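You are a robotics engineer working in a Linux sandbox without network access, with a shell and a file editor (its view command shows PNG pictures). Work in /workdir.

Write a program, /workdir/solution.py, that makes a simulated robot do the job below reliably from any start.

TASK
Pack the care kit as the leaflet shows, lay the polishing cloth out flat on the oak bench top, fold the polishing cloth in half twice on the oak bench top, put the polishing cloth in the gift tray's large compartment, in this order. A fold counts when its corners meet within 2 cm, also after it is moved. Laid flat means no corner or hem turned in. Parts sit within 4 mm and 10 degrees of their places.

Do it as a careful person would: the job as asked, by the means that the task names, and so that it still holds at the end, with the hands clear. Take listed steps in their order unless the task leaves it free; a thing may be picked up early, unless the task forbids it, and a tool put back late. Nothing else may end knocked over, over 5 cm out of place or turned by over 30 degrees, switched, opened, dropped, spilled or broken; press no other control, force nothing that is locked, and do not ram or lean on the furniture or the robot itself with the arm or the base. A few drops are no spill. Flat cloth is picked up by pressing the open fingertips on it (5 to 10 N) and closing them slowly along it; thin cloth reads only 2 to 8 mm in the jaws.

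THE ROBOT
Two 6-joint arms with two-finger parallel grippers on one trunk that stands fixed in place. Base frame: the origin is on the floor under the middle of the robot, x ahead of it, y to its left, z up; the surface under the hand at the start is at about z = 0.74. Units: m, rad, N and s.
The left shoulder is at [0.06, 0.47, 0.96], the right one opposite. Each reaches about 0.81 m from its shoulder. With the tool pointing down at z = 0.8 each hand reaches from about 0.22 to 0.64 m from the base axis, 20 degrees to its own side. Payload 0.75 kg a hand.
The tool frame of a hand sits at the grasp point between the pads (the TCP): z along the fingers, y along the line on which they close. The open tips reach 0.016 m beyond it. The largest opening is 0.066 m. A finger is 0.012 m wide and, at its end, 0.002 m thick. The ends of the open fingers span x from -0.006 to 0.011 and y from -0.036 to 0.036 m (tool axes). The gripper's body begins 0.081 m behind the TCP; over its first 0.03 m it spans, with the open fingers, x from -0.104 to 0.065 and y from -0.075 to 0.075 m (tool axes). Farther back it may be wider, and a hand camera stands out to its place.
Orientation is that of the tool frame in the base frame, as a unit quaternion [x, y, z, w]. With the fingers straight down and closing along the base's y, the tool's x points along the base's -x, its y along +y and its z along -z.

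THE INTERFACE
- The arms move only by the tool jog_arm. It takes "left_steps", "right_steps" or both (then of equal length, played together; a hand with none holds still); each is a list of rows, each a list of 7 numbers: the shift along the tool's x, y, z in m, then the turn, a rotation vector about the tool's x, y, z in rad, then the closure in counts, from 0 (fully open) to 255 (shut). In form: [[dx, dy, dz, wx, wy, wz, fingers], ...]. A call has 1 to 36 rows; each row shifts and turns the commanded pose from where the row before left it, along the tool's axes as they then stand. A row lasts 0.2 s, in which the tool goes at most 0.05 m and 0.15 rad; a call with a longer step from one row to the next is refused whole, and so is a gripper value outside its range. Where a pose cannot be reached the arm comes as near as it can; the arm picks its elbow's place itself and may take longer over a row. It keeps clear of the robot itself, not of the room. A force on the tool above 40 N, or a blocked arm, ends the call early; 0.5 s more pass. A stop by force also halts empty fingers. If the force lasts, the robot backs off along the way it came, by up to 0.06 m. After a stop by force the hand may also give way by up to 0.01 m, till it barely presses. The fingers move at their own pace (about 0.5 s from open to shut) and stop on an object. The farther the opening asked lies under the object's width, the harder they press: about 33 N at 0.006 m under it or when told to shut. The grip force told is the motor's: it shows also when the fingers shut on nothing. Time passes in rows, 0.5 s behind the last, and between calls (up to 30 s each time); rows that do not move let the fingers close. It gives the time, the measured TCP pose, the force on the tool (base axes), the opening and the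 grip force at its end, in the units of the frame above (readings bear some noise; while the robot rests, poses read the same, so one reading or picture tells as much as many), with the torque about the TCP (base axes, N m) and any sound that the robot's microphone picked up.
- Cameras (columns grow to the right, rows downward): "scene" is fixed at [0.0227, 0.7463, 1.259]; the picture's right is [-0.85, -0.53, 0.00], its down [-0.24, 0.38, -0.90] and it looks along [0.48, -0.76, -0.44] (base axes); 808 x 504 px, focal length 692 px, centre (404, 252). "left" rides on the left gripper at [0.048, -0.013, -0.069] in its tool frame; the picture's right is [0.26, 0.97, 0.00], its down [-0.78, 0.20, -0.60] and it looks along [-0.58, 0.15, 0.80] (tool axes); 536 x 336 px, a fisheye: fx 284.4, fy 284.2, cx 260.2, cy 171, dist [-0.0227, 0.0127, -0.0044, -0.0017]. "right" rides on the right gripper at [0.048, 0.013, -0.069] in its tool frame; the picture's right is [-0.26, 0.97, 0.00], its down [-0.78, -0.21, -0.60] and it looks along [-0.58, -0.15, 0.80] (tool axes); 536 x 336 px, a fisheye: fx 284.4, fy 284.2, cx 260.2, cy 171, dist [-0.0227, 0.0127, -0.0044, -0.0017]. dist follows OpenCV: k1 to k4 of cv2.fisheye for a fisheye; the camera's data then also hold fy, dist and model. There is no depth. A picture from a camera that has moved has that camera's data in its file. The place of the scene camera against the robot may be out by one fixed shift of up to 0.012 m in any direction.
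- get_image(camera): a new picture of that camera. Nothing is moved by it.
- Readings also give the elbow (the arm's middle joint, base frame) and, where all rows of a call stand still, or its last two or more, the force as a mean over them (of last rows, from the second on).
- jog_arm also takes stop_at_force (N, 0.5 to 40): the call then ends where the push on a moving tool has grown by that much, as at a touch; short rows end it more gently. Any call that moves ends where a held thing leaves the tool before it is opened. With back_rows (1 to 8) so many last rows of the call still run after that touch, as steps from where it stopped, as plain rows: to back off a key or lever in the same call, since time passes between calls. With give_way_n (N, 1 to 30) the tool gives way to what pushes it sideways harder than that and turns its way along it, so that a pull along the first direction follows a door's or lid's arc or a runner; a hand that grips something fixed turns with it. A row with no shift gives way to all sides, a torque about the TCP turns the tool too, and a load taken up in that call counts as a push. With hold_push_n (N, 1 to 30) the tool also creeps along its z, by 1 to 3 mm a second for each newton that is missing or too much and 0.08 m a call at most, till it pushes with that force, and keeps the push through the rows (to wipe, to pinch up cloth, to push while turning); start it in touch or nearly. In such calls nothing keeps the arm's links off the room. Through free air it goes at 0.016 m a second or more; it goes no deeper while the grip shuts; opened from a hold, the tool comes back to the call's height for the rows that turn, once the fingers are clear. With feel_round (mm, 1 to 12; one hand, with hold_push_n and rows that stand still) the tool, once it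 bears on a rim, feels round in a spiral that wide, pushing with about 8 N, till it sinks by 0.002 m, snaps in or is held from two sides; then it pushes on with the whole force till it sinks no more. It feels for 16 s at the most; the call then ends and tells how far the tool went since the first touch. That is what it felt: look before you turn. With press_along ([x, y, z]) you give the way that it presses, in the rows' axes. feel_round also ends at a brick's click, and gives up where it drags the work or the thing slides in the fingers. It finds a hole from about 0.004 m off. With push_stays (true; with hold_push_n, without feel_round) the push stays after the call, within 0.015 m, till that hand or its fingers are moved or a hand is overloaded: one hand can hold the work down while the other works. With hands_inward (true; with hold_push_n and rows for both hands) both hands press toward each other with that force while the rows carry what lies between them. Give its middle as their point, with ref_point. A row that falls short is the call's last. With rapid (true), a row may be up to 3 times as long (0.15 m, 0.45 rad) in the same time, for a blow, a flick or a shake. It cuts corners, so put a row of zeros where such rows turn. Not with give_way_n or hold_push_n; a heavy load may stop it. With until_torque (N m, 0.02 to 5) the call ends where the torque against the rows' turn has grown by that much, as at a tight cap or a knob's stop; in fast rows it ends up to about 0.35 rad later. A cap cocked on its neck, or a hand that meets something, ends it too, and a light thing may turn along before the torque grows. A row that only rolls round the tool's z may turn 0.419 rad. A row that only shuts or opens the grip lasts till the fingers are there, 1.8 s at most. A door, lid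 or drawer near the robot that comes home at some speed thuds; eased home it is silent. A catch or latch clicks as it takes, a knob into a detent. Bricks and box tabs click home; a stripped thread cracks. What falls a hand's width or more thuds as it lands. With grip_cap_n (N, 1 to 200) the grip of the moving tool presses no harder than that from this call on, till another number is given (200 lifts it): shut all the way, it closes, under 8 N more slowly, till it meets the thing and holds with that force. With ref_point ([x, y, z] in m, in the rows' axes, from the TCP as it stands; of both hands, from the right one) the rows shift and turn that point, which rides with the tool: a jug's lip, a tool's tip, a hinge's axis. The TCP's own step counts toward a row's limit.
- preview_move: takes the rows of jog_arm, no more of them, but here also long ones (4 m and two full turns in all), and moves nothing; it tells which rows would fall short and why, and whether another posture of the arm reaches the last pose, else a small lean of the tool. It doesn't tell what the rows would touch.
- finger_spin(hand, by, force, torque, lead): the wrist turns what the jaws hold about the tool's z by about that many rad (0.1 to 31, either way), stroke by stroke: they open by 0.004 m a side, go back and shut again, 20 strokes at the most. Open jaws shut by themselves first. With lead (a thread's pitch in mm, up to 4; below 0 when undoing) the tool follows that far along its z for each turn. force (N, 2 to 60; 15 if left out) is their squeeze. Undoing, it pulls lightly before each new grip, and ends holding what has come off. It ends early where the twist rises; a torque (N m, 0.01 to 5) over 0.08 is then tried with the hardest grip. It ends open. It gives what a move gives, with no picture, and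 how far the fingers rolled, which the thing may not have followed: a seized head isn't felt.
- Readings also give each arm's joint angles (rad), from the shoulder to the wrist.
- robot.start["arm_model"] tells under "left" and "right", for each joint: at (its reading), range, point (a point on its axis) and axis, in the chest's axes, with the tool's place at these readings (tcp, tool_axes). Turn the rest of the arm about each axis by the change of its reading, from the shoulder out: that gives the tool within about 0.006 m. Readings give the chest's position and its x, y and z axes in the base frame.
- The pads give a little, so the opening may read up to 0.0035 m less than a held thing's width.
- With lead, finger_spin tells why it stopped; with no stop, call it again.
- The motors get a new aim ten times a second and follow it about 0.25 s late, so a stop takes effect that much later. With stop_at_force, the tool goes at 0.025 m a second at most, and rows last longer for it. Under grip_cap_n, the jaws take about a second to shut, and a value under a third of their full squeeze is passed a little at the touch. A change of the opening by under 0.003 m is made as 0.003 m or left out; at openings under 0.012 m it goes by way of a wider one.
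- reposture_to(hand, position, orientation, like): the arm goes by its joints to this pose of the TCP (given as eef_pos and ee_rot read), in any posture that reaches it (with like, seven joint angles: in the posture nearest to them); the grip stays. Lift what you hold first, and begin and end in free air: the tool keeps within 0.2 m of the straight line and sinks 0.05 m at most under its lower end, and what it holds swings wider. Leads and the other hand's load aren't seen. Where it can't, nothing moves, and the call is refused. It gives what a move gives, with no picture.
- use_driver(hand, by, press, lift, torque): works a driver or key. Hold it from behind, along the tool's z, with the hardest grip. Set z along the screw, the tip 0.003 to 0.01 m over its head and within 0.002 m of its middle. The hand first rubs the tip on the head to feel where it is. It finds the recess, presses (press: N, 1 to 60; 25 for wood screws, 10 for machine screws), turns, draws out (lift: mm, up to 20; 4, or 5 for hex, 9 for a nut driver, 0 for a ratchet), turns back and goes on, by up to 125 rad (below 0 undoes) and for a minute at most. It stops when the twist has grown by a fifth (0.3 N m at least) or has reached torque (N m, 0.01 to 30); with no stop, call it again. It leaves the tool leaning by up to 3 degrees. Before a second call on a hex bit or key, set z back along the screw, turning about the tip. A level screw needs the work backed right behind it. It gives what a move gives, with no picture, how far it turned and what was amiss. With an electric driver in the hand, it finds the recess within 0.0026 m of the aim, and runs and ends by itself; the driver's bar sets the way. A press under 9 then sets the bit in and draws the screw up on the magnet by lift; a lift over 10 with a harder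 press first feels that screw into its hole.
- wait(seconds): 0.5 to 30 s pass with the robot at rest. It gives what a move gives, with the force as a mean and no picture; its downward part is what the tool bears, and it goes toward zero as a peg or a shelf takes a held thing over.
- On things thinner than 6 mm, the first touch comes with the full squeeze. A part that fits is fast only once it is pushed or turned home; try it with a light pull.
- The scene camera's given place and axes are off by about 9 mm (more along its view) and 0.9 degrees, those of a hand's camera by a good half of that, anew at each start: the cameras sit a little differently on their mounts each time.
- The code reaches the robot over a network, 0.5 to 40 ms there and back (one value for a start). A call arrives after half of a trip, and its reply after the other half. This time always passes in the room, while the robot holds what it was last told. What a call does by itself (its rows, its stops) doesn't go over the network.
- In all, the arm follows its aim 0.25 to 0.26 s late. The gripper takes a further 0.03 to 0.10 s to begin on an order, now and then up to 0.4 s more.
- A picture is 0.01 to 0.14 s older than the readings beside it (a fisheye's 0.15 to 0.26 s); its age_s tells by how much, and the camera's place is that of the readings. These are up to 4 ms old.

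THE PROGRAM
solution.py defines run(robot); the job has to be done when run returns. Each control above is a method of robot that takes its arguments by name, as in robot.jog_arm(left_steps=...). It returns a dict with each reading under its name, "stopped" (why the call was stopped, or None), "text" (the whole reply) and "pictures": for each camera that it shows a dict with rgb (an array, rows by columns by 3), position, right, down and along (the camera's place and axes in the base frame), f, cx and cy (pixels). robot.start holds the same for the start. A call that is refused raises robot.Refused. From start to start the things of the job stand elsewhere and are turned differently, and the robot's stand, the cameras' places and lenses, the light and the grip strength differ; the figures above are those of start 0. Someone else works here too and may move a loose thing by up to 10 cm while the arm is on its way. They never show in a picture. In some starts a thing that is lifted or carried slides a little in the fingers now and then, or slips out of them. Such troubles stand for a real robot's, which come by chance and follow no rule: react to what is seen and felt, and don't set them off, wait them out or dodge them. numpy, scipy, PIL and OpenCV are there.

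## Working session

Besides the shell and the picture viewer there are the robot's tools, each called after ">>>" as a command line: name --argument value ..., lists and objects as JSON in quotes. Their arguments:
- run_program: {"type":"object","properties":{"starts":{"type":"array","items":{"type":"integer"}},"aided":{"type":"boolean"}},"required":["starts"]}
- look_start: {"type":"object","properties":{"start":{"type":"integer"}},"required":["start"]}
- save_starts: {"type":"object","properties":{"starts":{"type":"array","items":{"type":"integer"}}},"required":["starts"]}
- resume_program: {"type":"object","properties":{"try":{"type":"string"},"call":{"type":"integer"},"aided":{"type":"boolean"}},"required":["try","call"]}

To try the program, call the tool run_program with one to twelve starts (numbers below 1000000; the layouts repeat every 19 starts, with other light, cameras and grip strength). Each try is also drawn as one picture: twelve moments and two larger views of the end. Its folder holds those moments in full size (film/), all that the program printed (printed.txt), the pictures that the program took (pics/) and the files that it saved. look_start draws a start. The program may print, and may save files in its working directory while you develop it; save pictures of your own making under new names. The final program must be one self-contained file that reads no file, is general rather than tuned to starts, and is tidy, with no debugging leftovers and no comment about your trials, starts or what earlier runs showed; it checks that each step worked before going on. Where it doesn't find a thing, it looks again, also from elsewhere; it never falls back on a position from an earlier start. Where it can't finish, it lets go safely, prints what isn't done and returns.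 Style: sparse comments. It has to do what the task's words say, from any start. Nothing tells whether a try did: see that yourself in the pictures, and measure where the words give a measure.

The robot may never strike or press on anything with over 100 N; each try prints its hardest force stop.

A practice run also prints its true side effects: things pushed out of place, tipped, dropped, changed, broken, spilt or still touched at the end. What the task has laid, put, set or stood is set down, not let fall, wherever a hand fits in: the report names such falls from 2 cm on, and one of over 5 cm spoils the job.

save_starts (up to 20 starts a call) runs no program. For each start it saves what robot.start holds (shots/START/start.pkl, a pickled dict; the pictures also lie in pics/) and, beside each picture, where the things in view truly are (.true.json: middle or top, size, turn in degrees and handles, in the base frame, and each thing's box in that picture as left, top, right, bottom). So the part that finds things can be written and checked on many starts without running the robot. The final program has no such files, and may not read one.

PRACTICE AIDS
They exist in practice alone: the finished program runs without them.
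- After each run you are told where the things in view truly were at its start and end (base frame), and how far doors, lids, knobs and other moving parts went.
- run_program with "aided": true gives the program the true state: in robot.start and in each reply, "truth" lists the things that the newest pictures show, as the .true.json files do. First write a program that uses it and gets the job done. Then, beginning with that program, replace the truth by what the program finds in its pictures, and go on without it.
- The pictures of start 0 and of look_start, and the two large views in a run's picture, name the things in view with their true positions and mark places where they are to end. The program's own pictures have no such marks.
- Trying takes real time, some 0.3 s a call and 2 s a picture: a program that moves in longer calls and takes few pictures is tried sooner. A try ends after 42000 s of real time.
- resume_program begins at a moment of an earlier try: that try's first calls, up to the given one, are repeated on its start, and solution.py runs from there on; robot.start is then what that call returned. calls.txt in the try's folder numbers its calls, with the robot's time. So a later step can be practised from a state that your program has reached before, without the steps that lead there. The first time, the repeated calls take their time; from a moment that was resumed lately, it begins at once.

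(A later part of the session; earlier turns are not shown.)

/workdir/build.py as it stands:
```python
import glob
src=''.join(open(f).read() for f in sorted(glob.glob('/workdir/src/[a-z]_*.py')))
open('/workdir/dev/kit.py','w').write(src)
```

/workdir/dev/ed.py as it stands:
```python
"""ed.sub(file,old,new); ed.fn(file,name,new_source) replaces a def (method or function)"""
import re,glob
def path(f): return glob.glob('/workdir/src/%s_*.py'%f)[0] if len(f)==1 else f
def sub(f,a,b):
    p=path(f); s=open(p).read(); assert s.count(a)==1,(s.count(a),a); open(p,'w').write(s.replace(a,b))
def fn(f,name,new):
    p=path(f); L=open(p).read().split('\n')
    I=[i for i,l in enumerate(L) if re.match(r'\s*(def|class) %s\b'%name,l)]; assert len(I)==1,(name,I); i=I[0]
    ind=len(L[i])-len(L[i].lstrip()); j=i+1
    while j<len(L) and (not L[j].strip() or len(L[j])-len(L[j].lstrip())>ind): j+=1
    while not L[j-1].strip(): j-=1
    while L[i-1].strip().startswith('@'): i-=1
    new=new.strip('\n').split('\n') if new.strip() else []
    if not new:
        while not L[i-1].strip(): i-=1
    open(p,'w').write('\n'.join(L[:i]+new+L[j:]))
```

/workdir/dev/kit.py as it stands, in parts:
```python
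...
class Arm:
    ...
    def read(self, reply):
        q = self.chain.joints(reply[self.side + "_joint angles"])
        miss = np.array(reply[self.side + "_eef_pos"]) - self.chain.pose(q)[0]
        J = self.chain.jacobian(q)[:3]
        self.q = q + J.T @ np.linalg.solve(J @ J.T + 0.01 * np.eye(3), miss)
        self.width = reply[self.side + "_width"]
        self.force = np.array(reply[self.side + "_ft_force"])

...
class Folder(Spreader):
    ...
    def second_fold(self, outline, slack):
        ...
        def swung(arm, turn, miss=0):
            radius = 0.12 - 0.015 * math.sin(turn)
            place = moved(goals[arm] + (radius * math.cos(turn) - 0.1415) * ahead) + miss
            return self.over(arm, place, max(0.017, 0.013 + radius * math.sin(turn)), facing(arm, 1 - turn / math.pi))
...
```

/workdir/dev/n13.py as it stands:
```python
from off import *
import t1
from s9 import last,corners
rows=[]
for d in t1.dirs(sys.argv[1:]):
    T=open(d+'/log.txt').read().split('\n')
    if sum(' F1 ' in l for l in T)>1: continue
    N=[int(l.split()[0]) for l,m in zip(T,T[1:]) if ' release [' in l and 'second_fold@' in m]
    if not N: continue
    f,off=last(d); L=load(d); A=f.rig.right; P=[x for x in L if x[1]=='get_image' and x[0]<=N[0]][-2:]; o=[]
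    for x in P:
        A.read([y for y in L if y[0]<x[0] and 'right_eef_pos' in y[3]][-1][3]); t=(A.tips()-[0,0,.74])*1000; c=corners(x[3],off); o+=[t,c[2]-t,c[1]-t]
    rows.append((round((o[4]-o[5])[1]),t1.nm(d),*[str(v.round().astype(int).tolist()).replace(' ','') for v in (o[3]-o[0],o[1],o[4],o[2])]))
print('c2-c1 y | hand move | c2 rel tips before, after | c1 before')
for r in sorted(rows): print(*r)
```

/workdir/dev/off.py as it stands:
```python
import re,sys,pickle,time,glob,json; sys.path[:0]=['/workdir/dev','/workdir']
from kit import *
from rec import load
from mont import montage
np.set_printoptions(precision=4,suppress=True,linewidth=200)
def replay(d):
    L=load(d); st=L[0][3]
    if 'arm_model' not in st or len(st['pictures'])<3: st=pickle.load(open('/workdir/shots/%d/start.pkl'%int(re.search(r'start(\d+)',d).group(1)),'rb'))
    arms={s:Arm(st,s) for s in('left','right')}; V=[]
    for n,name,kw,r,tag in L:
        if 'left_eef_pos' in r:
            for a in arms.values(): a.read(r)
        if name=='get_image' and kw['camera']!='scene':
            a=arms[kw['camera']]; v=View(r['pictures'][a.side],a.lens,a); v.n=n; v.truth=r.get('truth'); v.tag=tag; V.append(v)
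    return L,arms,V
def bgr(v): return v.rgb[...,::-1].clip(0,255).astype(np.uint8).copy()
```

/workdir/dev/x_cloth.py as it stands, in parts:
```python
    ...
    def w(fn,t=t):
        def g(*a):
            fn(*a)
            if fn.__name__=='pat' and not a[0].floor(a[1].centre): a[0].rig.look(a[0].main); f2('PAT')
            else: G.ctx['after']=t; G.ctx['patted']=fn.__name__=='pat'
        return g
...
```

```bash
cd /workdir/dev; python3 n7.py 172 2>&1 | tail -30; python3 n13.py 172 | tail -15; cat n7.py
```

```text
172_200 [8, 8, 9, 8] 172_201 [20, 19, 21, 14] 172_202 [11, 11, 12, 12] 172_203 [16, 12, 14, 17] 172_204 [17, 16, 16, 14] 172_205 [27, 31, 30, 23] 172_206 [7, 8, 8, 10] 172_207 [18, 17, 14, 12] 172_208 [11, 11, 13, 16] 172_209 [15, 15, 16, 12] 172_210 [10, 9, 10, 8] 172_215 [15, 9, 9, 7] 
F2 12 c3,c2,c1: [[2, 6, 2], [5, 2, 5], [1, -1, 11]] [[2, 1, 2], [5, 6, 3], [5, 4, 5]]
PAT 12 c3,c2,c1: [[2, 6, 2], [6, 3, 3], [1, -2, 7]] [[2, 1, 1], [6, 8, 2], [5, 4, 1]]
TURN 12 c3,c2,c1: [[6, 0, 2], [2, -5, 4], [-3, -1, 7]] [[1, 2, 1], [9, 4, 2], [5, 4, 1]]
END 12 c3,c2,c1: [[6, -1, 2], [1, -2, 4], [-3, -2, 7]] [[2, 2, 1], [6, 6, 1], [3, 4, 1]]
c2-c1 y | hand move | c2 rel tips before, after | c1 before
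-3 172_200 [16,0,-33] [14,-31,5] [15,-30,3] [8,-27,15]
-2 172_203 [12,-1,-36] [11,-31,3] [13,-31,2] [9,-29,14]
-1 172_204 [14,-7,-35] [6,-37,6] [5,-35,7] [4,-35,15]
-1 172_207 [14,-3,-35] [7,-26,4] [5,-27,5] [2,-27,14]
-1 172_208 [11,0,-32] [8,-36,4] [13,-35,-1] [8,-34,15]
-1 172_215 [11,0,-36] [11,-28,-1] [8,-29,-1] [6,-28,12]
0 172_202 [12,-1,-34] [8,-34,4] [10,-33,1] [5,-34,14]
0 172_210 [14,-1,-35] [18,-32,7] [19,-32,5] [11,-33,14]
2 172_201 [14,-2,-35] [13,-33,2] [16,-33,-1] [9,-36,10]
2 172_209 [11,-2,-34] [10,-38,-1] [11,-36,-6] [0,-38,12]
3 172_206 [12,-8,-34] [10,-31,1] [11,-30,-1] [6,-34,12]
13 172_205 [11,-5,-34] [9,-30,4] [18,-15,-4] [5,-29,13]
"""n7.py RUNS: mean/sd of corners rel. c0 at F2, PAT, turned, final (first attempts)"""
from off import *
import t1
S={k:[] for k in ('F2','PAT','TURN','END')}
for d in t1.dirs(sys.argv[1:]):
    T=open(d+'/log.txt').read().split('\n')
    if sum(' F1 ' in l for l in T)!=1: continue
    cs=lambda l:np.array(eval(re.search(r'\[\[\S*\]\]',l).group(0))); row=[]
    for k,ls in (('F2',[T[i-1] for i,l in enumerate(T) if ' F2 ' in l]),('PAT',[T[i-1] for i,l in enumerate(T) if ' PAT ' in l]),('TURN',[l for l in T if ' shift@' in l][1:]),('END',[T[i-1] for i,l in enumerate(T) if ' IN ' in l])):
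        if ls: c=cs(ls[-1]); S[k].append(c[[3,2,1]]-c[0]); row.append(round(max(norm(a-b) for a in c for b in c)))
    print(t1.nm(d),row,end=' ')
print()
for k,v in S.items():
    if v: print(k,len(v),'c3,c2,c1:',np.mean(v,0).round().astype(int).tolist(),np.std(v,0).round().astype(int).tolist())
```

```bash
cd /workdir/dev; python3 - <<'EOF'
from ed import *
sub('m','- 0.1415) * ahead','- 0.143) * ahead')
EOF
python3 ../build.py
python3 - <<'EOF'
import ast,re,collections
src=open('/workdir/dev/kit.py').read()
t=ast.parse(src)
names=collections.Counter()
for n in ast.walk(t):
    if isinstance(n,ast.Name) and isinstance(n.ctx,ast.Load): names[n.id]+=1
    if isinstance(n,ast.Attribute) and isinstance(n.ctx,ast.Load): names[n.attr]+=1
for n in ast.walk(t):
    if isinstance(n,(ast.FunctionDef,ast.ClassDef)) and not names[n.name] and not n.name.startswith('__'): print('unused def',n.name,n.lineno)
    if isinstance(n,ast.Attribute) and isinstance(n.ctx,ast.Store) and not names[n.attr]: print('unused attr',n.attr,n.lineno)
    if isinstance(n,ast.Name) and isinstance(n.ctx,ast.Store) and not names[n.id] and n.id!='_': print('unused name',n.id,n.lineno)
    if isinstance(n,ast.FunctionDef):
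        used={x.id for x in ast.walk(n) if isinstance(x,ast.Name) and isinstance(x.ctx,ast.Load)}
        for a in n.args.args:
            if a.arg not in used and a.arg not in('self','cls'): print('unused arg',n.name,a.arg)
            if a.arg=='self' and 'self' not in used: print('no self',n.name)
        for x in ast.walk(n):
            if isinstance(x,ast.Name) and isinstance(x.ctx,ast.Store) and x.id not in used and x.id!='_': print('unused local',n.name,x.id)
    if isinstance(n,(ast.Import,ast.ImportFrom)):
        for a in n.names:
            if not names[a.asname or a.name]: print('unused import',a.name)
# default params never passed
calls=collections.defaultdict(list)
for n in ast.walk(t):
    if isinstance(n,ast.Call):
        f=n.func; nm=f.attr if isinstance(f,ast.Attribute) else getattr(f,'id',None)
        calls[nm].append(n)
def visit(n,cls=None):
    for c in ast.iter_child_nodes(n):
        if isinstance(c,ast.FunctionDef):
            args=[a.arg for a in c.args.args if a.arg not in('self','cls')]
            nd=len(c.args.defaults); nm=cls if c.name=='__init__' else c.name
            for i,a in enumerate(args):
                if i>=len(args)-nd:
                    ps=[len(k.args)>i or any(isinstance(x,ast.Starred) for x in k.args) or any(w.arg in(a,None) for w in k.keywords) for k in calls[nm]]
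                    if not any(ps): print('default never overridden',nm,a)
                    elif all(ps) and not any(any(isinstance(x,ast.Starred) for x in k.args) or any(w.arg is None for w in k.keywords) for k in calls[nm]): print('default never used',nm,a)
        visit(c,c.name if isinstance(c,ast.ClassDef) else cls)
visit(t)
print(max(len(l) for l in src.split('\n')), sum(len(l)>130 for l in src.split('\n')))
print([l.strip() for l in src.split('\n') if '#' in l])
EOF
```

```text
unused local sightings count
unused local patches count
default never used View arm
default never overridden track q
default never overridden upright share
default never used look arm
default never overridden robust_fit scale
default never overridden robust_fit rounds
default never overridden Shape profile
default never used Outline z
default never used folded slack
default never used even slack
default never overridden pinch force
default never used drag twist
default never used views distance
145 17
['# The hand backs off as it comes down, or it would stub the corner that hangs below it.', '# The fingers leave toward the robot, which wipes out the hem that was rolled up between them.']
```

```bash
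cd /workdir; cat src/a_geom.py src/c_arm.py src/d_rig.py
```

```text
"""Pack the care kit, then spread the polishing cloth, fold it twice and put it in the tray."""
import contextlib
import copy
import functools
import itertools
import math

import cv2
import numpy as np
from scipy import ndimage
from scipy.optimize import least_squares
from scipy.spatial.transform import Rotation

UP = np.array([0.0, 0.0, 1.0])
BENCH_Z = 0.74
OPEN = 0.066
TIP = 0.016


def unit(v):
    v = np.asarray(v, float)
    return v / np.maximum(np.linalg.norm(v, axis=-1, keepdims=True), 1e-12)


def norm(v):
    return float(np.linalg.norm(v))


def wrap(a):
    return (a + math.pi) % (2 * math.pi) - math.pi


def rot(v):
    return cv2.Rodrigues(np.asarray(v, float))[0]


def rotvec(R):
    return Rotation.from_matrix(R).as_rotvec()


def rx(a):
    c, s = math.cos(a), math.sin(a)
    return np.array([[1, 0, 0], [0, c, -s], [0, s, c]])


def ry(a):
    c, s = math.cos(a), math.sin(a)
    return np.array([[c, 0, s], [0, 1, 0], [-s, 0, c]])


def rz(a):
    c, s = math.cos(a), math.sin(a)
    return np.array([[c, -s, 0], [s, c, 0], [0, 0, 1]])


def heading(a):
    return np.array([math.cos(a), math.sin(a), 0.0])


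def bearing(v):
    return math.atan2(v[1], v[0])


def at(xy, z):
    return np.array([xy[0], xy[1], z], float)


def angle(a, b):
    return math.acos(float(np.clip(unit(a) @ unit(b), -1, 1)))


def swing(a, b):
    """The smallest rotation that takes direction a to direction b."""
    return rot(unit(np.cross(a, b)) * angle(a, b))


def downward(yaw, lean=0.0, toward=None):
    """Fingers down, camera looking along yaw, the fingers leant to point toward a bearing."""
    toward = yaw if toward is None else toward
    return rot(np.cross(heading(toward), UP) * lean) @ rz(yaw) @ np.diag([-1.0, 1.0, -1.0])


def blend(R0, R1, share):
    return R0 @ rot(rotvec(R0.T @ R1) * share)


class Solid:
    """A box, rounded about its z axis by a radius; with no width of its own it is a cylinder."""

    def __init__(self, centre, R, half, radius=0.0):
        self.centre, self.R, self.half, self.radius = np.array(centre, float), R, np.array(half, float), radius

    def gaps(self, points):
        x, y, z = (np.abs((points - self.centre) @ self.R) - self.half).T
        side = np.hypot(np.maximum(x, 0), np.maximum(y, 0)) + np.minimum(np.maximum(x, y), 0) - self.radius
        return np.hypot(np.maximum(side, 0), np.maximum(z, 0)) + np.minimum(np.maximum(side, z), 0)


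def walls(centre, yaw, half, height, thickness):
    """The four walls of an open box on the bench."""
    return [Solid(at(centre, BENCH_Z + height / 2) + heading(yaw + k * math.pi / 2) * (half[k % 2] - thickness / 2),
                  rz(yaw + k * math.pi / 2), (thickness / 2, half[1 - k % 2], height / 2)) for k in range(4)]


class Chain:
    """Kinematics of one arm: waist, shoulder, elbow, forearm roll, wrist pitch, wrist roll."""
    TOOL = np.array([[0.0, 0, 1], [0, 1, 0], [-1, 0, 0]])
    USED = [0, 1, 3, 4, 5, 6]

    def __init__(self, model, chest):
        pts = np.array(model["point"])
        s = math.copysign(1.0, model["axis"][0][2])
        self.sign = np.array([s, 1, 1, s, 1, s])
        self.limits = np.array(model["range"])[self.USED]
        self.shoulder = pts[1] + chest
        self.upper, self.fore = norm(pts[3] - pts[1]), norm(pts[5] - pts[3])
        self.span = self.upper + self.fore - 0.003
        self.hand = norm(np.array(model["tcp"]) - pts[5])
        self.crook = angle(pts[3] - pts[1], UP) - model["at"][1]

    def joints(self, reading):
        return np.array(reading)[self.USED] * self.sign

    def links(self, q):
        """Points on the joints' axes, the axes, and the tool's pose."""
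        waist = rz(q[0])
        elbow = self.shoulder + self.upper * (waist @ ry(q[1] + self.crook))[:, 2]
        fore = waist @ ry(q[1] + q[2] - math.pi / 2) @ rx(q[3])
        wrist = elbow + self.fore * fore[:, 0]
        R = fore @ ry(q[4]) @ rx(q[5]) @ self.TOOL
        points = np.array([self.shoulder, self.shoulder, elbow, wrist, wrist, wrist])
        axes = np.array([UP, waist[:, 1], waist[:, 1], fore[:, 0], fore[:, 1], R[:, 2]])
        return points, axes, wrist + self.hand * R[:, 2], R

    def pose(self, q):
        return self.links(q)[2:]

    def jacobian(self, q):
        points, axes, p, _ = self.links(q)
        return np.vstack([np.cross(axes, p - points).T, axes.T])

    def solve(self, p, R, slack=0.0):
        """Joint angles for a tool pose, or None where it is out of reach or needs a straight wrist."""
        w = p - self.hand * R[:, 2] - self.shoulder
        d, a, b = norm(w), self.upper, self.fore
        if not 0.12 < d < self.span - slack:
            return None
        q0 = bearing(w)
        first = math.atan2(math.hypot(w[0], w[1]), w[2]) - math.acos((a * a + d * d - b * b) / (2 * a * d))
        second = first + math.pi - math.acos((a * a + b * b - d * d) / (2 * a * b))
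        q1 = first - self.crook
        M = (rz(q0) @ ry(second - math.pi / 2)).T @ R @ self.TOOL.T
        pitch = math.acos(max(-1.0, min(1.0, M[0, 0])))
        q = np.array([q0, q1, second - q1, math.atan2(M[1, 0], -M[2, 0]), pitch, math.atan2(M[0, 1], M[0, 2])])
        margin = 0.02 + 5 * slack
        inside = np.all(q > self.limits[:, 0] + margin) and np.all(q < self.limits[:, 1] - margin)
        return q if inside and pitch > 0.1 else None


class Trouble(Exception):
    """A step cannot go on as planned."""


def shell(low, high, step=0.014):
    """Points on the edges of a box and on its face toward the fingertips."""
    axes = [np.linspace(a, b, math.ceil((b - a) / step) + 1) for a, b in zip(low, high)]
    points = np.array(list(itertools.product(*axes)))
    outer = np.isclose(points, low) | np.isclose(points, high)
    return points[(outer.sum(1) >= 2) | np.isclose(points[:, 2], high[2])]


HAND_BODY = np.vstack([shell((-0.022, -0.075, -0.108), (0.024, 0.075, -0.081)),
                       shell((-0.104, -0.022, -0.138), (-0.06, 0.022, -0.101)),
                       shell((0.035, -0.025, -0.1), (0.065, 0.025, -0.073)),
                       shell((-0.022, -0.03, -0.2), (0.022, 0.03, -0.125), 0.03)])
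HAND_BALLS = np.array([[-0.08, 0, -0.118], [-0.04, 0, -0.12], [0.045, 0, -0.085], [0, 0, -0.135], [0, 0, -0.17]]
                      + [[0, y, z] for z in (-0.095, -0.055) for y in (-0.055, -0.02, 0.02, 0.055)]
                      + [[0, -0.02, -0.012], [0, 0.02, -0.012]])
BALL_RADII = np.array([0.035] * 8 + [0.048] * 3 + [0.035] * 10 + [0.027] * 4 + [0.02] * 2)
TIPS = np.array([0.0035, 0.0, TIP])


@functools.lru_cache(maxsize=None)
def finger_points(width):
    depths = (0, 0.006, 0.012, 0.02, 0.028, 0.036, 0.045, 0.055, 0.065, 0.075)
    return np.vstack([finger_section(width, side, d) for side in (-1, 1) for d in depths])


def tip_pose(xy, height, R):
    """The tool's pose with its fingertips at a height over a place on the bench."""
    return at(xy, BENCH_Z + height + 0.005 * abs(R[2, 0])) - R @ TIPS, R


def finger_pose(xy, height, R, opening):
    """The pose of a leaning tool with the lower of its fingertips at a height over a place."""
    return tip_pose(xy, height, R)[0] + R[:, 1] * np.sign(R[2, 1]) * opening / 2, R


class Arm:
    """One arm and its camera. `errors` holds joint offsets, joint sag, and the camera's shift and turn."""
    SPREAD = np.array([0.03, 0.015, 0.015, 0.06, 0.03, 0.02] + [0.002, 0.002, 0.002] + [0.005] * 3 + [0.006] * 3)
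    LAG = np.array([0.002, 0.019, 0.006, 0.0015, 0.003, 0.001])

    def __init__(self, start, side):
        self.side = side
        self.chain = Chain(start["arm_model"][side], np.array(start["chest position"]))
        self.outward = math.copysign(1.0, self.chain.shoulder[1])
        self.errors = np.zeros(len(self.SPREAD))
        self.read(start)
        self.rest()
        self.opening, self.load = OPEN, np.zeros((0, 3))
        picture, (p, R) = start["pictures"][side], self.chain.pose(self.q)
        axes = np.column_stack([picture[k] for k in ("right", "down", "along")])
        self.nominal_mount = R.T @ (picture["position"] - p), Rotation.from_matrix(R.T @ axes).as_matrix()
        self.lens, self.gains = Lens(picture), np.ones(3, np.float32)

    def read(self, reply):
        q = self.chain.joints(reply[self.side + "_joint angles"])
        miss = np.array(reply[self.side + "_eef_pos"]) - self.chain.pose(q)[0]
        J = self.chain.jacobian(q)[:3]
        self.q = q + J.T @ np.linalg.solve(J @ J.T + 0.01 * np.eye(3), miss)
        self.width = reply[self.side + "_width"]
        self.force = np.array(reply[self.side + "_ft_force"])

    def rest(self):
        """Takes the measured pose as the commanded one."""
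        self.goal, self.lead, self.command = self.q.copy(), np.zeros(6), self.chain.pose(self.q)

    def astray(self):
        (p, R), (wanted, facing) = self.pose(), self.aim()
        return norm(p - wanted) > 0.045 or norm(rotvec(R.T @ facing)) > 0.2

    def offsets(self, q, errors):
        bend = np.array([0, math.sin(q[1] + self.chain.crook), math.sin(q[1] + q[2]) - 1, math.sin(q[3]), 0, 0])
        return errors[:6] + bend * np.r_[0, errors[6:9], 0, 0]

    def pose(self, q=None, errors=None):
        q = self.q if q is None else q
        return self.chain.pose(q + self.offsets(q, self.errors if errors is None else errors))

    def aim(self):
        return self.pose(self.goal)

    def solve(self, p, R, slack=0.0):
        q = self.chain.solve(p, R, slack)
        return None if q is None else q - self.offsets(q, self.errors)

    def leaning(self, p, R, slack=0.012):
        """R, leant away from the shoulder as little as brings the place p into reach."""
        axis = unit(np.cross(at(p - self.chain.shoulder, 0), UP))
        for lean in np.arange(0, 1.3, 0.02):
            leant = rot(axis * lean) @ R
            if self.chain.solve(p, leant, slack) is not None:
                return leant
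        return R

    def track(self, poses, q=None, pieces=12):
        """Joint angles along straight lines through the poses, or None where the arm cannot follow."""
        q, track = self.goal if q is None else q, []
        p0, R0 = self.pose(q)
        for p, R in poses:
            turn = rotvec(R0.T @ R)
            for t in np.arange(1, pieces + 1) / pieces:
                before, q = q, self.solve(p0 + t * (p - p0), R0 @ rot(turn * t))
                if q is None or np.abs(q - before).max() > 1.2:
                    return None
                track.append(q)
            p0, R0 = p, R
        return track

    def tips(self):
        p, R = self.pose()
        return p + R @ TIPS

    def upright(self, share=1.0):
        """The tool's orientation with a share of its lean taken out."""
        R = self.aim()[1]
        return blend(R, swing(R[:, 2], -UP) @ R, share)

    def balls(self, q):
        """The middles of balls that cover the arm and the hand."""
        points, _, p, R = self.chain.links(q + self.offsets(q, self.errors))
        return np.vstack([np.linspace(points[1], points[2], 6)[2:], np.linspace(points[2], points[3], 9)[1:],
                          p + HAND_BALLS @ R.T])

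    def mount(self, errors=None):
        e = self.errors if errors is None else errors
        return self.nominal_mount[0] + e[9:12], rot(e[12:15]) @ self.nominal_mount[1]

    def camera(self, q, errors=None):
        (p, R), (m, M) = self.pose(q, errors), self.mount(errors)
        return p + R @ m, R @ M

    def clear_pixels(self, width):
        """The part of the hand camera's picture that its own fingers leave free."""
        clear = (self.lens.grid[..., 2] > 0.5).astype(np.uint8)
        clear[[0, -1]] = clear[:, [0, -1]] = 0
        m, M = self.mount()
        for side in (-1, 1):
            tip, middle, back = (finger_section(width, side, d) for d in (0.0, 0.046, 0.075))
            bulge = np.array([[0, 0, 0], [0, side * 0.014, 0]] * 2)
            for solid in (np.vstack([tip, middle]), np.vstack([middle + bulge, back + bulge * 0.3])):
                t = np.linspace(0, 1, 6)[:, None, None, None]
                points = (solid[:, None] * t + solid[None] * (1 - t)).reshape(-1, 3)
                hull = cv2.convexHull(np.round(self.lens.pixels((points - m) @ M)).astype(np.int32))
                cv2.fillConvexPoly(clear, hull, 0)
        return cv2.erode(clear, disc(2))

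    def facing(self, target, distance, R, ray=(-0.3, 0.0, 0.95)):
        """The tool's place from which its camera has the target ahead of the fingertips."""
        return np.asarray(target, float) - R @ (unit(ray) * distance + self.mount()[0])

    def row(self, q, opening):
        """The jog row to joint angles q; it leads each joint by what its friction holds back."""
        change = np.clip(self.lead + 10 * (q - self.goal), -self.LAG, self.LAG) - self.lead
        p0, R0 = self.command
        for share in (1.0, 0.5, 0.2, 0.0):
            p1, R1 = self.chain.pose(q + self.lead + share * change)
            if norm(p1 - p0) < 0.049:
                break
        shift, turn = R0.T @ (p1 - p0), rotvec(R0.T @ R1)
        shift, turn = shift / max(1.0, norm(shift) / 0.0495), turn / max(1.0, norm(turn) / 0.148)
        self.goal, self.lead, self.opening = q, self.lead + share * change, opening
        self.command = p0 + R0 @ shift, R0 @ rot(turn)
        return [*map(float, shift), *map(float, turn), round(255 * (1 - opening / OPEN))]


class Stopped(Trouble):
    """The robot ended a move early."""


class Rig:
    """Both arms and the cameras."""

    def __init__(self, robot):
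        self.robot, self.clock = robot, robot.start["clock"]
        self.left, self.right = self.arms = Arm(robot.start, "left"), Arm(robot.start, "right")
        self.scene_lens = Lens(robot.start["pictures"]["scene"])
        self.room = {"bench": [Solid((0.7, 0, BENCH_Z - 0.1), np.eye(3), (0.6, 1.0, 0.1))],
                     "trunk": [Solid((0, 0, 0.7), np.eye(3), (0.178, 0.6, 0.135))]}

    def other(self, arm):
        return self.right if arm is self.left else self.left

    def look(self, arm=None):
        name = arm.side if arm else "scene"
        return View(self.robot.get_image(camera=name)["pictures"][name], arm.lens if arm else self.scene_lens, arm)

    def play(self, rows, trust=0.5, **options):
        """Runs jog rows; `trust` is how much of the miss at the end is put down to the commanded pose."""
        count = len(next(iter(rows.values())))
        for i in range(0, count, 36):
            try:
                reply = self.robot.jog_arm(**{a.side + "_steps": r[i:i + 36] for a, r in rows.items()}, **options)
            except self.robot.Refused as refusal:
                reply = dict(self.robot.wait(seconds=0.5), stopped=str(refusal))
            self.clock = reply["clock"]
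            for arm in self.arms:
                arm.read(reply)
            astray = i + 36 >= count and trust and any(arm.astray() for arm in rows)
            if reply["stopped"] or astray:
                for arm in rows:
                    arm.rest()
                raise Stopped(reply["stopped"] or "an arm has not got to its goal")
        for arm in rows:
            arm.command = arm.chain.pose(arm.goal + arm.lead + trust * (arm.q - arm.goal))

    def follow(self, tracks, speed=0.2, opening=None, still=0, **options):
        """Moves along tracks of joint angles, of one length for both arms, at a limited pace."""
        tracks = {a: np.vstack([a.goal] + list(t)) for a, t in tracks.items()}
        cost = 1e-6
        for arm, track in tracks.items():
            poses = [arm.chain.pose(q) for q in track]
            cost = np.maximum(cost, [max(norm(b[0] - a[0]) / min(0.2 * speed, 0.042), norm(rotvec(a[1].T @ b[1])) / 0.12)
                                     for a, b in zip(poses, poses[1:])])
            cost = np.maximum(cost, np.abs(np.diff(track, axis=0)).max(1) / 0.14)
        clock = np.r_[0, np.cumsum(cost)]
        times = np.linspace(0, clock[-1], math.ceil(clock[-1]) + 1)[1:]
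        if clock[-1] > 2 and speed > 0.05:
            times = np.r_[0.3 * times[0], times[:-1], clock[-1] - 0.3 * times[0], clock[-1]]
        rows = {}
        for arm, track in tracks.items():
            steps = np.column_stack([np.interp(times, clock, column) for column in track.T])
            width = arm.opening if opening is None else opening
            rows[arm] = [arm.row(q, width) for q in list(steps) + [steps[-1]] * still]
        self.play(rows, **options)

    def move(self, paths, speed=0.2, **options):
        """Moves tools in straight lines through lists of poses."""
        tracks = {arm: arm.track(poses) for arm, poses in paths.items()}
        if any(track is None for track in tracks.values()):
            raise Trouble("a pose is out of reach")
        self.follow(tracks, speed, **options)

    def home_in(self, arm, pose, point):
        """Comes down to a pose until a point of the tool reads true; friction then acts alike on the way on down."""
        p, R = pose
        q, back = arm.solve(p, R), arm.solve(p + 0.008 * UP, R)
        if q is None or back is None:
            raise Trouble("a pose is out of reach")
        back += 0.004 * np.sign(back - q)
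        for _ in range(4):
            self.play({arm: [arm.row(k, arm.opening) for k in (back, back, (back + q) / 2, q, q)]}, trust=0.6)
            place, facing = arm.pose()
            if norm((place + facing @ point - p - R @ point) * (1, 1, 0.25)) < 0.0011:
                return

    def push(self, arm, rows, force, **options):
        """Runs rows while the tool bears down with a force."""
        with contextlib.suppress(Stopped):
            self.play({arm: rows}, trust=0, hold_push_n=force, press_along=(-arm.aim()[1][2]).tolist(), **options)
            arm.goal = arm.q.copy()
            p, R = arm.chain.pose(arm.q + arm.lead)
            arm.command = p - 0.003 * UP, R

    def grip(self, arms, opening, rows=1, **options):
        steps = {a: [a.row(a.goal, w) for w in np.linspace(a.opening, opening, rows + 1)[1:]] for a in arms}
        self.play(steps, trust=0.0, **options)

    def gap(self, points, ignore=()):
        """The least distance from points to the known things in the room."""
        return min(solid.gaps(points).min() for name, solids in self.room.items() if name not in ignore
                   for solid in solids)

    def hand_gap(self, pose, opening, ignore=(), touch=()):
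        """The room round a hand at a pose; its fingers alone may touch the things named in `touch`."""
        p, R = pose
        return min(self.gap(p + finger_points(round(opening, 3)) @ R.T, (*ignore, *touch)),
                   self.gap(p + HAND_BODY @ R.T, ignore) - 0.003)

    def arm_gap(self, arm, q, opening=None):
        (p, R), opening = arm.pose(q), arm.opening if opening is None else opening
        points = np.vstack([finger_points(round(opening, 3)), HAND_BODY, arm.load])
        return min(self.gap(p + points @ R.T), self.gap(arm.balls(q)[3:12]) - 0.03)

    def apart(self, arm, q, other_q=None):
        other = self.other(arm)
        offsets = arm.balls(q)[:, None] - other.balls(other.goal if other_q is None else other_q)
        return float((np.linalg.norm(offsets, axis=-1) - BALL_RADII - BALL_RADII[:, None]).min())

    def route(self, arm, q, opening):
        """Joint angles by which the arm gets to q clear of the room and the other arm, or None."""
        def raised(q, z, pull):
            p, R = arm.pose(q)
            p = at(p - pull * unit(at(p - arm.chain.shoulder, 0)), max(z, p[2]))
            lifted = arm.solve(p, arm.leaning(p, R))
            return q if lifted is None or np.abs(lifted - q).max() > 1.2 else lifted

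        def clear(way):
            track = np.vstack([np.linspace(a, b, int(np.abs((b - a) * [1, 1, 1, 0.4, 0.4, 0.2]).max() / 0.04) + 2)[1:]
                               for a, b in zip(way, way[1:])])
            for k in track:
                p = arm.pose(k)[0]
                need = min([0.018] + [gap - 0.003 + 0.1 * max(0.0, norm(p - place) - 0.04) for place, gap in ends])
                if self.arm_gap(arm, k, opening) < need or self.apart(arm, k) < between:
                    return None
            return track
        ends = [(arm.pose(k)[0], self.arm_gap(arm, k, opening)) for k in (arm.goal, q)]
        between = min(0.015, self.apart(arm, arm.goal) - 0.003)
        for z, pull in ((0, 0), (0.84, 0), (0.87, 0), (0.9, 0), (0.93, 0), (0.96, 0.06), (0.87, 0.15), (1.05, 0.04), (1.05, 0.15)):
            track = clear([arm.goal, raised(arm.goal, z, pull), raised(q, z, pull), q] if z else [arm.goal, q])
            if track is not None:
                return track
        return None

    def go(self, arm, q, opening=None, speed=0.2, alone=True, **options):
        """Takes an arm through free air to joint angles q; if it works alone, the other one makes way."""
        if q is None:
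            raise Trouble("a pose is out of reach")
        widest = max(arm.opening, opening or 0.0, arm.width)
        track = self.route(arm, q, widest)
        if track is None and alone:
            self.park(self.other(arm))
            track = self.route(arm, q, widest)
        if track is None:
            raise Trouble(f"there is no free way for the {arm.side} arm")
        self.follow({arm: track}, speed, opening, **options)

    def park(self, arm):
        """Takes an arm out of the way; if the other one blocks it, that one goes first."""
        def withdraw(arm):
            q = arm.solve(arm.chain.shoulder + [0.27, -0.05 * arm.outward, 0.07], downward(0))
            if np.abs(q - arm.goal).max() > 0.1:
                self.go(arm, q, alone=False)
        try:
            withdraw(arm)
        except Trouble:
            withdraw(self.other(arm))
            withdraw(arm)
```

```bash
cd /workdir; cat src/b_view.py src/k_outline.py; grep -n "count" src/f_survey.py src/e_tray.py src/h_parts.py; grep -n "profile" src/*.py
```

```text
class Lens:
    """Maps between pixels and directions in a camera's axes."""

    def __init__(self, picture):
        self.f = np.array([picture["f"], picture.get("fy", picture["f"])], float)
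        self.centre = np.array([picture["cx"], picture["cy"]], float)
        self.dist = np.array(picture["dist"], float) if picture.get("model") == "fisheye" else None
        self.shape = np.shape(picture["rgb"])[:2]
        self.grid = self.rays(np.dstack(np.meshgrid(np.arange(self.shape[1]), np.arange(self.shape[0]))))

    def stretch(self, theta):
        t, k = np.minimum(theta, 1.3) ** 2, self.dist
        return 1 + t * (k[0] + t * (k[1] + t * (k[2] + t * k[3])))

    def pixels(self, points):
        if self.dist is None:
            return points[..., :2] / np.maximum(points[..., 2:], 1e-3) * self.f + self.centre
        r = np.maximum(np.hypot(points[..., 0], points[..., 1]), 1e-9)
        theta = np.arctan2(r, points[..., 2])
        return points[..., :2] * (theta * self.stretch(theta) / r)[..., None] * self.f + self.centre

    def rays(self, pixels):
        m = (np.asarray(pixels, float) - self.centre) / self.f
        r = np.maximum(np.linalg.norm(m, axis=-1, keepdims=True), 1e-9)
        theta = np.arctan(r) if self.dist is None else r
        if self.dist is not None:
            for _ in range(6):
                theta = r / self.stretch(theta)
        return np.concatenate([m / r * np.sin(theta), np.cos(theta)], -1)


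def sample(image, uv, mode=cv2.INTER_LINEAR):
    """The image's values at any array of pixel places."""
    flat = np.asarray(uv, np.float32).reshape(-1, 2)
    padded = np.vstack([flat, np.zeros((1024 - len(flat) % 1024, 2), np.float32)])
    values = cv2.remap(image, padded.reshape(-1, 1024, 2), None, mode)
    return values.reshape((-1,) + image.shape[2:])[:len(flat)].reshape(np.shape(uv)[:-1] + image.shape[2:])


def is_wood(c):
    r, g, b = c[..., 0], c[..., 1], c[..., 2]
    return (r > 1.65 * b) & (g > 0.56 * r) & (g < 0.86 * r) & (g > 1.2 * b) & (r > 55)


def is_tray(c):
    r, g, b = c[..., 0], c[..., 1], c[..., 2]
    return (b > 1.15 * r + 3) & (b > 1.0 * g) & (b < 1.4 * g) & (g > 1.1 * r) & (r > 0.42 * b)


def finger_section(width, side, depth):
    """The corners of a finger's cross-section at a depth from its tip, in tool axes."""
    near, far = 0.0084 + 0.208 * depth, -0.0013 - 0.345 * depth
    inner, outer = width / 2 - 0.0004 + 0.095 * depth, width / 2 + 0.0013 + 0.4 * depth
    return np.array([[x, side * y, TIP - depth] for x in (near, far) for y in (inner, outer)])


def finger_edges(width):
    """Points, directions and outward normals along the fingers' outline as their camera sees it."""
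    rows = []
    for side in (-1, 1):
        tip, back = finger_section(width, side, 0.0), finger_section(width, side, 0.03)
        for a, b, out, count in ((tip[1], back[1], [1, side, 0], 14), (tip[2], back[2], [-0.3, -side, 0], 14),
                                 (tip[0], tip[2], [0, -side, 0.3], 6)):
            rows += [(a + (b - a) * t, b - a, out) for t in np.linspace(0.12, 0.88, count)]
    return tuple(np.array(rows, float).transpose(1, 0, 2))


class View:
    """A picture with the best known pose of the camera that took it."""

    def __init__(self, picture, lens, arm=None):
        self.lens, self.arm = lens, arm
        self.rgb = np.asarray(picture["rgb"], np.float32)
        if arm is None:
            self.c = np.array(picture["position"], float)
            self.R = np.column_stack([picture[k] for k in ("right", "down", "along")])
            self.rgb = self.rgb * self.gains(np.ones(3, np.float32))
            self.clear = np.ones(lens.shape, np.uint8)
        else:
            self.q, self.width = arm.q.copy(), arm.width
            arm.gains = self.gains(arm.gains)
            self.rgb = self.rgb * arm.gains
            self.update()

    def gains(self, before):
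        """Channel gains that give the bench its usual colour."""
        coarse = self.rgb[::4, ::4]
        wood = coarse[is_wood(coarse * before) & (coarse[..., 0] > 90)]
        if len(wood) < 400:
            return before
        level = np.percentile(wood[:, 0], 70)
        return (np.array([175, 125, 76]) / np.median(wood / wood[:, :1], 0) / level).astype(np.float32)

    def update(self):
        self.c, self.R = self.arm.camera(self.q)
        self.clear = self.arm.clear_pixels(self.width)

    def pixels(self, points, pose=None):
        c, R = pose or (self.c, self.R)
        return self.lens.pixels((np.asarray(points) - c) @ R)

    def rays(self, uv):
        return self.lens.rays(uv) @ self.R.T

    def on_plane(self, uv, z):
        d = self.rays(uv)
        return self.c + d * ((z - self.c[2]) / np.minimum(d[..., 2:], -0.02))

    def sees(self, points, screens=()):
        """Which points are in the picture, and hidden neither by the fingers nor by the given solids."""
        seen = sample(self.clear, self.pixels(points), cv2.INTER_NEAREST) > 0
        if screens:
            sight = points[:, None] + unit(self.c - points)[:, None] * np.geomspace(0.003, 0.12, 24)[:, None]
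            for solid in screens:
                seen &= solid.gaps(sight.reshape(-1, 3)).reshape(sight.shape[:2]).min(1) > 0
        return seen

    def normals(self, points, along, outward, pose=None):
        uv = self.pixels(points, pose)
        t = unit(self.pixels(points + 1e-4 * unit(along), pose) - uv)
        n = np.stack([-t[..., 1], t[..., 0]], -1)
        out = self.pixels(points + 1e-4 * unit(outward), pose) - uv
        return uv, n * np.sign((out * n).sum(-1, keepdims=True))

    def find_edges(self, uv, n, reach, level, accept, clear=None):
        """Looks along each normal for a change of colour that `level` rates highly; gives which were found, and where."""
        steps = np.arange(-reach - 3, reach + 3.1, 0.5)
        places = uv[:, None] + n[:, None] * steps[:, None]
        colours = sample(self.rgb, places, cv2.INTER_CUBIC)
        free = sample(self.clear if clear is None else clear, places, cv2.INTER_NEAREST) > 0
        rise, steps = level(colours[:, 8:-4] - colours[:, 4:-8]), steps[6:-6]
        good = accept(colours[:, 1:-11], colours[:, 11:-1], rise) & free[:, 1:-11] & free[:, 11:-1]
        good &= (rise >= np.roll(rise, 1, 1)) & (rise > np.roll(rise, -1, 1))
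        good[:, [0, -1]] = False
        k = np.argmax(good * rise * np.exp(-(steps / reach) ** 2), 1).clip(1, len(steps) - 2)
        i = np.arange(len(k))
        a, b, c = rise[i, k - 1], rise[i, k], rise[i, k + 1]
        shift = steps[k] + 0.25 * (a - c) / np.minimum(a - 2 * b + c, -1e-3)
        return good[i, k], uv + n * shift[:, None]


def fit_motion(views, matches, about, spread, scale):
    """The shift and the turn about a place that best bring model points onto the edges found for them."""
    slopes, misses = [], []
    for view, (points, uv, n) in zip(views, matches):
        here = view.pixels(points)
        slope = np.column_stack([((view.pixels(points + step) - here) * n).sum(1) / 1e-4 for step in 1e-4 * np.eye(3)])
        slopes.append(np.hstack([slope, np.cross(points - about, slope)]) * spread)
        misses.append(((uv - here) * n).sum(1))
    J, r, x = np.vstack(slopes), np.concatenate(misses), np.zeros(6)
    for widen in (4, 3, 2, 1.5, 1, 1, 1):
        weighted = J.T / ((widen * scale) ** 2 + (r - J @ x) ** 2)
        x = np.linalg.solve(weighted @ J + np.eye(6), weighted @ r)
    return x * spread


class Plan:
    """A grid over part of the bench, to lay pictures out on."""

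    def __init__(self, low, high, cell):
        self.low, self.cell = np.array(low, float), cell
        self.xy = np.dstack(np.meshgrid(*[np.arange(a, b, cell) for a, b in zip(low, high)]))
        self.shape = self.xy.shape[:2]

    def lay(self, view, z):
        """A view's colours on the plane at height z, and where it sees that plane."""
        uv = view.pixels(np.dstack([self.xy, np.full(self.shape, z)]))
        return sample(view.rgb, uv), sample(view.clear, uv, cv2.INTER_NEAREST) > 0

    def cells(self, points):
        return (np.asarray(points)[..., :2] - self.low) / self.cell

    def places(self, cells):
        return self.low + np.asarray(cells) * self.cell

    def fill(self, polygon):
        mask = np.zeros(self.shape, np.uint8)
        return cv2.fillPoly(mask, [np.round(self.cells(polygon) * 8).astype(np.int32)], 1, shift=3) > 0


def disc(radius):
    return cv2.getStructuringElement(cv2.MORPH_ELLIPSE, (2 * radius + 1,) * 2)


def morph(mask, operation, radius):
    return cv2.morphologyEx(mask.astype(np.uint8), operation, disc(radius)) > 0


def largest(mask):
    count, labels, stats, _ = cv2.connectedComponentsWithStats(mask.astype(np.uint8))
    return labels == 1 + np.argmax(stats[1:, cv2.CC_STAT_AREA]) if count > 1 else mask > 0


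def rectangle(centre, yaw, half):
    signs = np.array([[-1, -1], [1, -1], [1, 1], [-1, 1]])
    return np.asarray(centre)[:2] + (signs * half) @ rz(yaw)[:2, :2].T


def cloth_tip(view, place, way):
    """The cloth's outermost point near a place in a close picture, or that place if the picture shows none."""
    plan = Plan(place[:2] - 0.035, place[:2] + 0.035, 0.001)
    colours, seen = plan.lay(view, BENCH_Z + 0.002)
    points = plan.xy[morph(seen & is_cloth(colours), cv2.MORPH_OPEN, 1)]
    tip = at(points[np.argmax(points @ way[:2])], 0) if len(points) else place
    return tip if norm(tip - place) < 0.02 and view.sees(at(tip + 0.004 * way, BENCH_Z)) else place


class Corner:
    """A point of the cloth's outline that may be one of its own corners."""

    def __init__(self, outline, index):
        def along(a, b):
            return outline.points[(index + np.arange(a, b, np.sign(b))) % len(outline.points)]

        def blur(a, b):
            return sample(outline.blur, outline.PLAN.cells(along(a, b))).mean()
        self.index, self.place, self.spoke = index, outline.points[index], outline.points[index] - outline.centre
        self.legs = [unit(along(12 * s, 22 * s).mean(0) - along(2 * s, 9 * s).mean(0)) for s in (1, -1)]
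        self.angle, self.blur = angle(*self.legs), blur(-5, 5) + 0.23 * max(blur(3, 25), blur(-3, -25))

    def chance(self, tail):
        """Own corners tend to be square, to lie flat, to stand far out and to trail behind."""
        odds = math.exp(1.25 * unit(self.spoke) @ tail + 16 * norm(self.spoke) - 2.5 * abs(self.angle - 1.5) - 300 * self.blur - 0.3)
        return odds / (1 + odds)


class Outline:
    """The cloth as seen from above. Where the views disagree on its edge (`blur`), it is off the bench."""
    SIDE = 0.28
    PLAN = Plan((0.1, -0.8), (1.0, 0.8), 0.002)

    def __init__(self, views, z=BENCH_Z + 0.002):
        self.z = z
        cloth, ground, seen = np.any([self.classify(view) for view in views], 0)
        self.blur = cv2.distanceTransform(morph(cloth, cv2.MORPH_CLOSE, 2).astype(np.uint8), cv2.DIST_L2, 3) * self.PLAN.cell
        self.trace(cloth & ~ground)
        self.hidden = self.PLAN.xy[morph(self.mask, cv2.MORPH_DILATE, 2) & ~seen]

    def classify(self, view):
        colours, seen = self.PLAN.lay(view, self.z)
        seen &= np.linalg.norm(self.PLAN.xy - view.c[:2], axis=-1) < 1.6 * (view.c[2] - self.z)
        return seen & is_cloth(colours), seen & (is_wood(colours) | is_tray(colours)), seen

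    def trace(self, mask):
        mask = largest(morph(morph(mask, cv2.MORPH_CLOSE, 2), cv2.MORPH_OPEN, 1))
        self.mask = ndimage.binary_fill_holes(mask)
        self.share, self.corners = self.mask.sum() * (self.PLAN.cell / self.SIDE) ** 2, []
        if self.share < 0.04:
            return
        self.centre = at(self.PLAN.xy[self.mask].mean(0), 0)
        ring = cv2.findContours(self.mask.astype(np.uint8), cv2.RETR_EXTERNAL, cv2.CHAIN_APPROX_NONE)[0][0][:, 0]
        ring = ndimage.gaussian_filter1d(self.PLAN.places(ring), 0.8, axis=0, mode="wrap")
        run = np.r_[0, np.cumsum(np.linalg.norm(np.diff(ring, axis=0), axis=1))]
        marks = np.arange(0, run[-1], self.PLAN.cell)
        self.points = np.column_stack([np.interp(marks, run, ring[:, 0]), np.interp(marks, run, ring[:, 1]), 0 * marks])
        before, after = unit(self.points - np.roll(self.points, 12, 0)), unit(np.roll(self.points, -12, 0) - self.points)
        bend = np.arctan2(np.cross(before, after)[:, 2], (before * after).sum(1))
        bend *= np.sign(bend.sum())
        peaks = (bend > 0.65) & (bend == ndimage.maximum_filter1d(bend, 25, mode="wrap"))
        self.corners = [Corner(self, i) for i in np.flatnonzero(peaks)]

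    def refresh(self, view):
        """Takes a close picture's word for what it shows; tells whether the cloth is still where it was."""
        cloth, ground, _ = self.classify(view)
        changed = (cloth & ~self.mask) | (ground & self.mask)
        self.trace(cloth | (self.mask & ~ground))
        return self.share >= 0.04 and not morph(changed, cv2.MORPH_OPEN, 9).any()

    def extreme(self, direction):
        return self.points[np.argmax(self.points @ direction)]

    def inside(self, margin):
        """Places on the cloth that keep a margin from its edge, or as much of one as there is."""
        depth = cv2.distanceTransform(self.mask.astype(np.uint8), cv2.DIST_L2, 5) * self.PLAN.cell
        places = self.PLAN.xy[depth >= min(margin, 0.7 * depth.max())]
        return np.column_stack([places, np.zeros(len(places))])

    def covers(self, place):
        return sample(self.mask.astype(np.float32), self.PLAN.cells(place)) > 0.5

    def overlap(self, thing):
        return self.mask[self.PLAN.fill(thing.footprint())].mean()

    def hem(self, place, outward):
        """Where the cloth ends on the line through a place."""
        line = at(place, 0) + np.arange(-0.08, 0.08, 0.001)[:, None] * outward
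        inside = self.covers(line)
        if not inside.any():
            raise Trouble("the cloth's hem is not where it was")
        return line[inside][-1]

    def corner(self, a, b):
        """Where the edges that face two directions meet."""
        tip = self.extreme(a + b)
        return self.hem(tip - 0.025 * b, a) @ a * a + self.hem(tip - 0.025 * a, b) @ b * b

    def blunt(self, a, b):
        """Whether the corner between two edges lacks its tip."""
        return (self.corner(a, b) - self.extreme(a + b)) @ unit(a + b) > 0.0065

    def beside(self, corner, offset):
        """The place at an offset from a corner, which is followed if it has slid since it was seen."""
        def unlike(other):
            return norm(other.place - corner.place) + 0.04 * sum(map(angle, other.legs, corner.legs))
        limit = 0.06 if self.covers(corner.place + 0.01 * unit(sum(corner.legs))) else 0.13
        corner.place = min((c for c in self.corners if unlike(c) < limit), key=unlike, default=corner).place
        return corner.place + offset

    def is_hem(self, a, b):
        """Whether one whole hem runs straight between two corners."""
        across, (i, j) = np.cross(UP, unit(b.place - a.place)), sorted((a.index, b.index))
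        off = np.abs((self.points - a.place) @ across)
        bulge = min(off[i:j].max(), np.r_[off[j:], off[:i]].max())
        return bulge < 0.025 and 0.19 < norm(b.place - a.place) < 0.295 and min(a.angle, b.angle) > 0.75

    def straight_edge(self, corners):
        """A place well along the longest straight edge that leaves one of the corners, and the way inward there."""
        def run(index, sense):
            line = self.points[(index + sense * np.arange(3, 76)) % len(self.points)]
            count = max(n for n in range(1, len(line)) if np.abs(np.cross(line[:n] - line[0], unit(line[n] - line[0]))).max() < 0.004)
            return line[:count + 1]
        line = max((run(k, sense) for k in [c.index for c in corners] or [0] for sense in (1, -1)), key=len)
        inward = np.cross(UP, unit(line[-1] - line[0]))
        return line[-len(line) // 8], inward * np.sign(inward @ (self.centre - line[-1]))

    def yaw(self):
        return wrap(4 * math.radians(cv2.minAreaRect((self.points[:, :2] * 1000).astype(np.float32))[2])) / 4

    def square(self):
        """The corners that the cloth would have if it lay quite flat."""
        middle, _, degrees = cv2.minAreaRect((self.points[:, :2] * 1000).astype(np.float32))
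        return np.array([at(corner, 0) for corner in rectangle(np.array(middle) / 1000, math.radians(degrees), self.SIDE / 2)])

    def misses(self, places):
        outside = cv2.distanceTransform((~self.mask).astype(np.uint8), cv2.DIST_L2, 5) * self.PLAN.cell
        return sample(outside, self.PLAN.cells(places))

    def shortfall(self):
        """How far the cloth falls short of a full square at worst, and toward which side."""
        rim = np.linspace(self.square(), np.roll(self.square(), 1, 0), 12, endpoint=False).reshape(-1, 3)
        misses = self.misses(rim)
        return misses.max(), unit(rim[np.argmax(misses)] - self.centre)

    def curled(self):
        """Those corners of the full square at which the cloth falls short or stands up."""
        def blur(corner):
            return sample(self.blur, self.PLAN.cells(self.points[np.argsort(np.linalg.norm(self.points - corner, axis=1))[:20]])).max()
        return [corner for corner in self.square() if self.misses(corner) > 0.0145 or blur(corner) > 0.005]

    def flat(self):
        square = sum(c.angle < 1.95 for c in self.corners) == len(self.corners) == 4
        return square and self.share > 0.915 and self.shortfall()[0] < 0.02

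    def folded(self, times, slack=0.0):
        """Whether the cloth has the size and the square shape that one or two even folds give it."""
        sides = np.sort(cv2.minAreaRect((self.points[:, :2] * 1000).astype(np.float32))[1]) / 1000
        usual, filled = (0.145, 0.283) if times == 1 else (0.143, 0.152), self.share * self.SIDE ** 2 / sides.prod()
        return np.abs(sides - usual).max() < 0.016 + slack and filled > 0.86 - 10 * slack

    def even(self, slack=0.0):
        """Whether the once folded cloth has all its edges at full length, which a turned-in corner would shorten."""
        ways = [heading(self.yaw() + k * math.pi / 2) for k in range(6)]
        corners = [self.corner(a, b) for a, b in zip(ways, ways[1:])]
        edges = sorted(abs((q - p) @ way) for p, q, way in zip(corners, corners[1:], ways))
        return edges[0] > 0.1285 - slack and edges[2] > 0.2665 - slack

    def slide(self, views, outward, depth, farthest):
        """Finds how the cloth's end toward `outward` has slid inward; gives the map from old places to new."""
        end = self.points @ outward > self.extreme(outward) @ outward - depth
        normal = np.cross(UP, unit(np.roll(self.points, -3, 0) - np.roll(self.points, 3, 0)))[end][::2]
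        points = self.points[end][::2]
        normal *= np.sign(((points - self.centre) * normal).sum())
        cloth, ground, _ = np.any([self.classify(view) for view in views], 0)
        field, middle = cv2.GaussianBlur(np.where(ground, -1, cloth).astype(np.float32), (0, 0), 2), points.mean(0)

        def fit(turn, shifts):
            inner, outer = (sample(field, self.PLAN.cells((points + s * normal - middle) @ rz(turn).T + middle + shifts[:, None]))
                            for s in (-0.003, 0.005))
            scores = (np.minimum(inner, -outer).clip(0) + inner.clip(None, 0)).sum(1)
            return scores.max(), turn, shifts[np.argmax(scores)]
        turn, shift = 0.0, -farthest / 2 * outward
        for along, aside, sway, step in ((farthest / 2, 0.06, 0.4, 0.004), (0.005, 0.005, 0.035, 0.001)):
            shifts = np.array([shift + a * outward + b * np.cross(UP, outward)
                               for a in np.arange(-along, along, step) for b in np.arange(-aside, aside, step)])
            score, turn, shift = max(fit(turn + t, shifts) for t in np.arange(-sway, sway, 7 * step))
        if score < 6:
            raise Trouble("the cloth's far hem is out of sight")
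        return lambda p: rz(turn) @ (p - middle) + middle + shift
src/e_tray.py:148:def robust_fit(residuals, count, scale=0.6, rounds=30):
src/e_tray.py:153:    return least_squares(weighted, np.zeros(count), method="lm", diff_step=1e-4, max_nfev=rounds * count).x
src/h_parts.py:134:            count, labels, stats, middles = cv2.connectedComponentsWithStats(
src/h_parts.py:10:    def __init__(self, hue, samples, half, profile=np.zeros((1, 3))):
src/h_parts.py:11:        self.hue, self.half, self.profile, self.radius = np.array(hue), np.array(half), profile, profile[:, 0].max()
src/h_parts.py:16:    def turned(cls, hue, profile):
src/h_parts.py:18:        points = np.array([(0, 0, 0)] + [(r, 0, z) for z, r, _ in profile]) / 1000
src/h_parts.py:20:        runs, painted, y = unit(np.diff(points, axis=0)), [row[2] for row in profile], heading(math.pi / 2)
src/h_parts.py:48:        return (np.hypot(x, y) < np.interp(z, self.profile[1:-1, 2], self.profile[1:-1, 0], 0, 0) - 0.0005).any(1)
src/i_packer.py:107:        top = shape.profile[shape.profile[:, 0] > shape.radius - 0.0003, 2].max() if shape.radius else shape.half[2]
```

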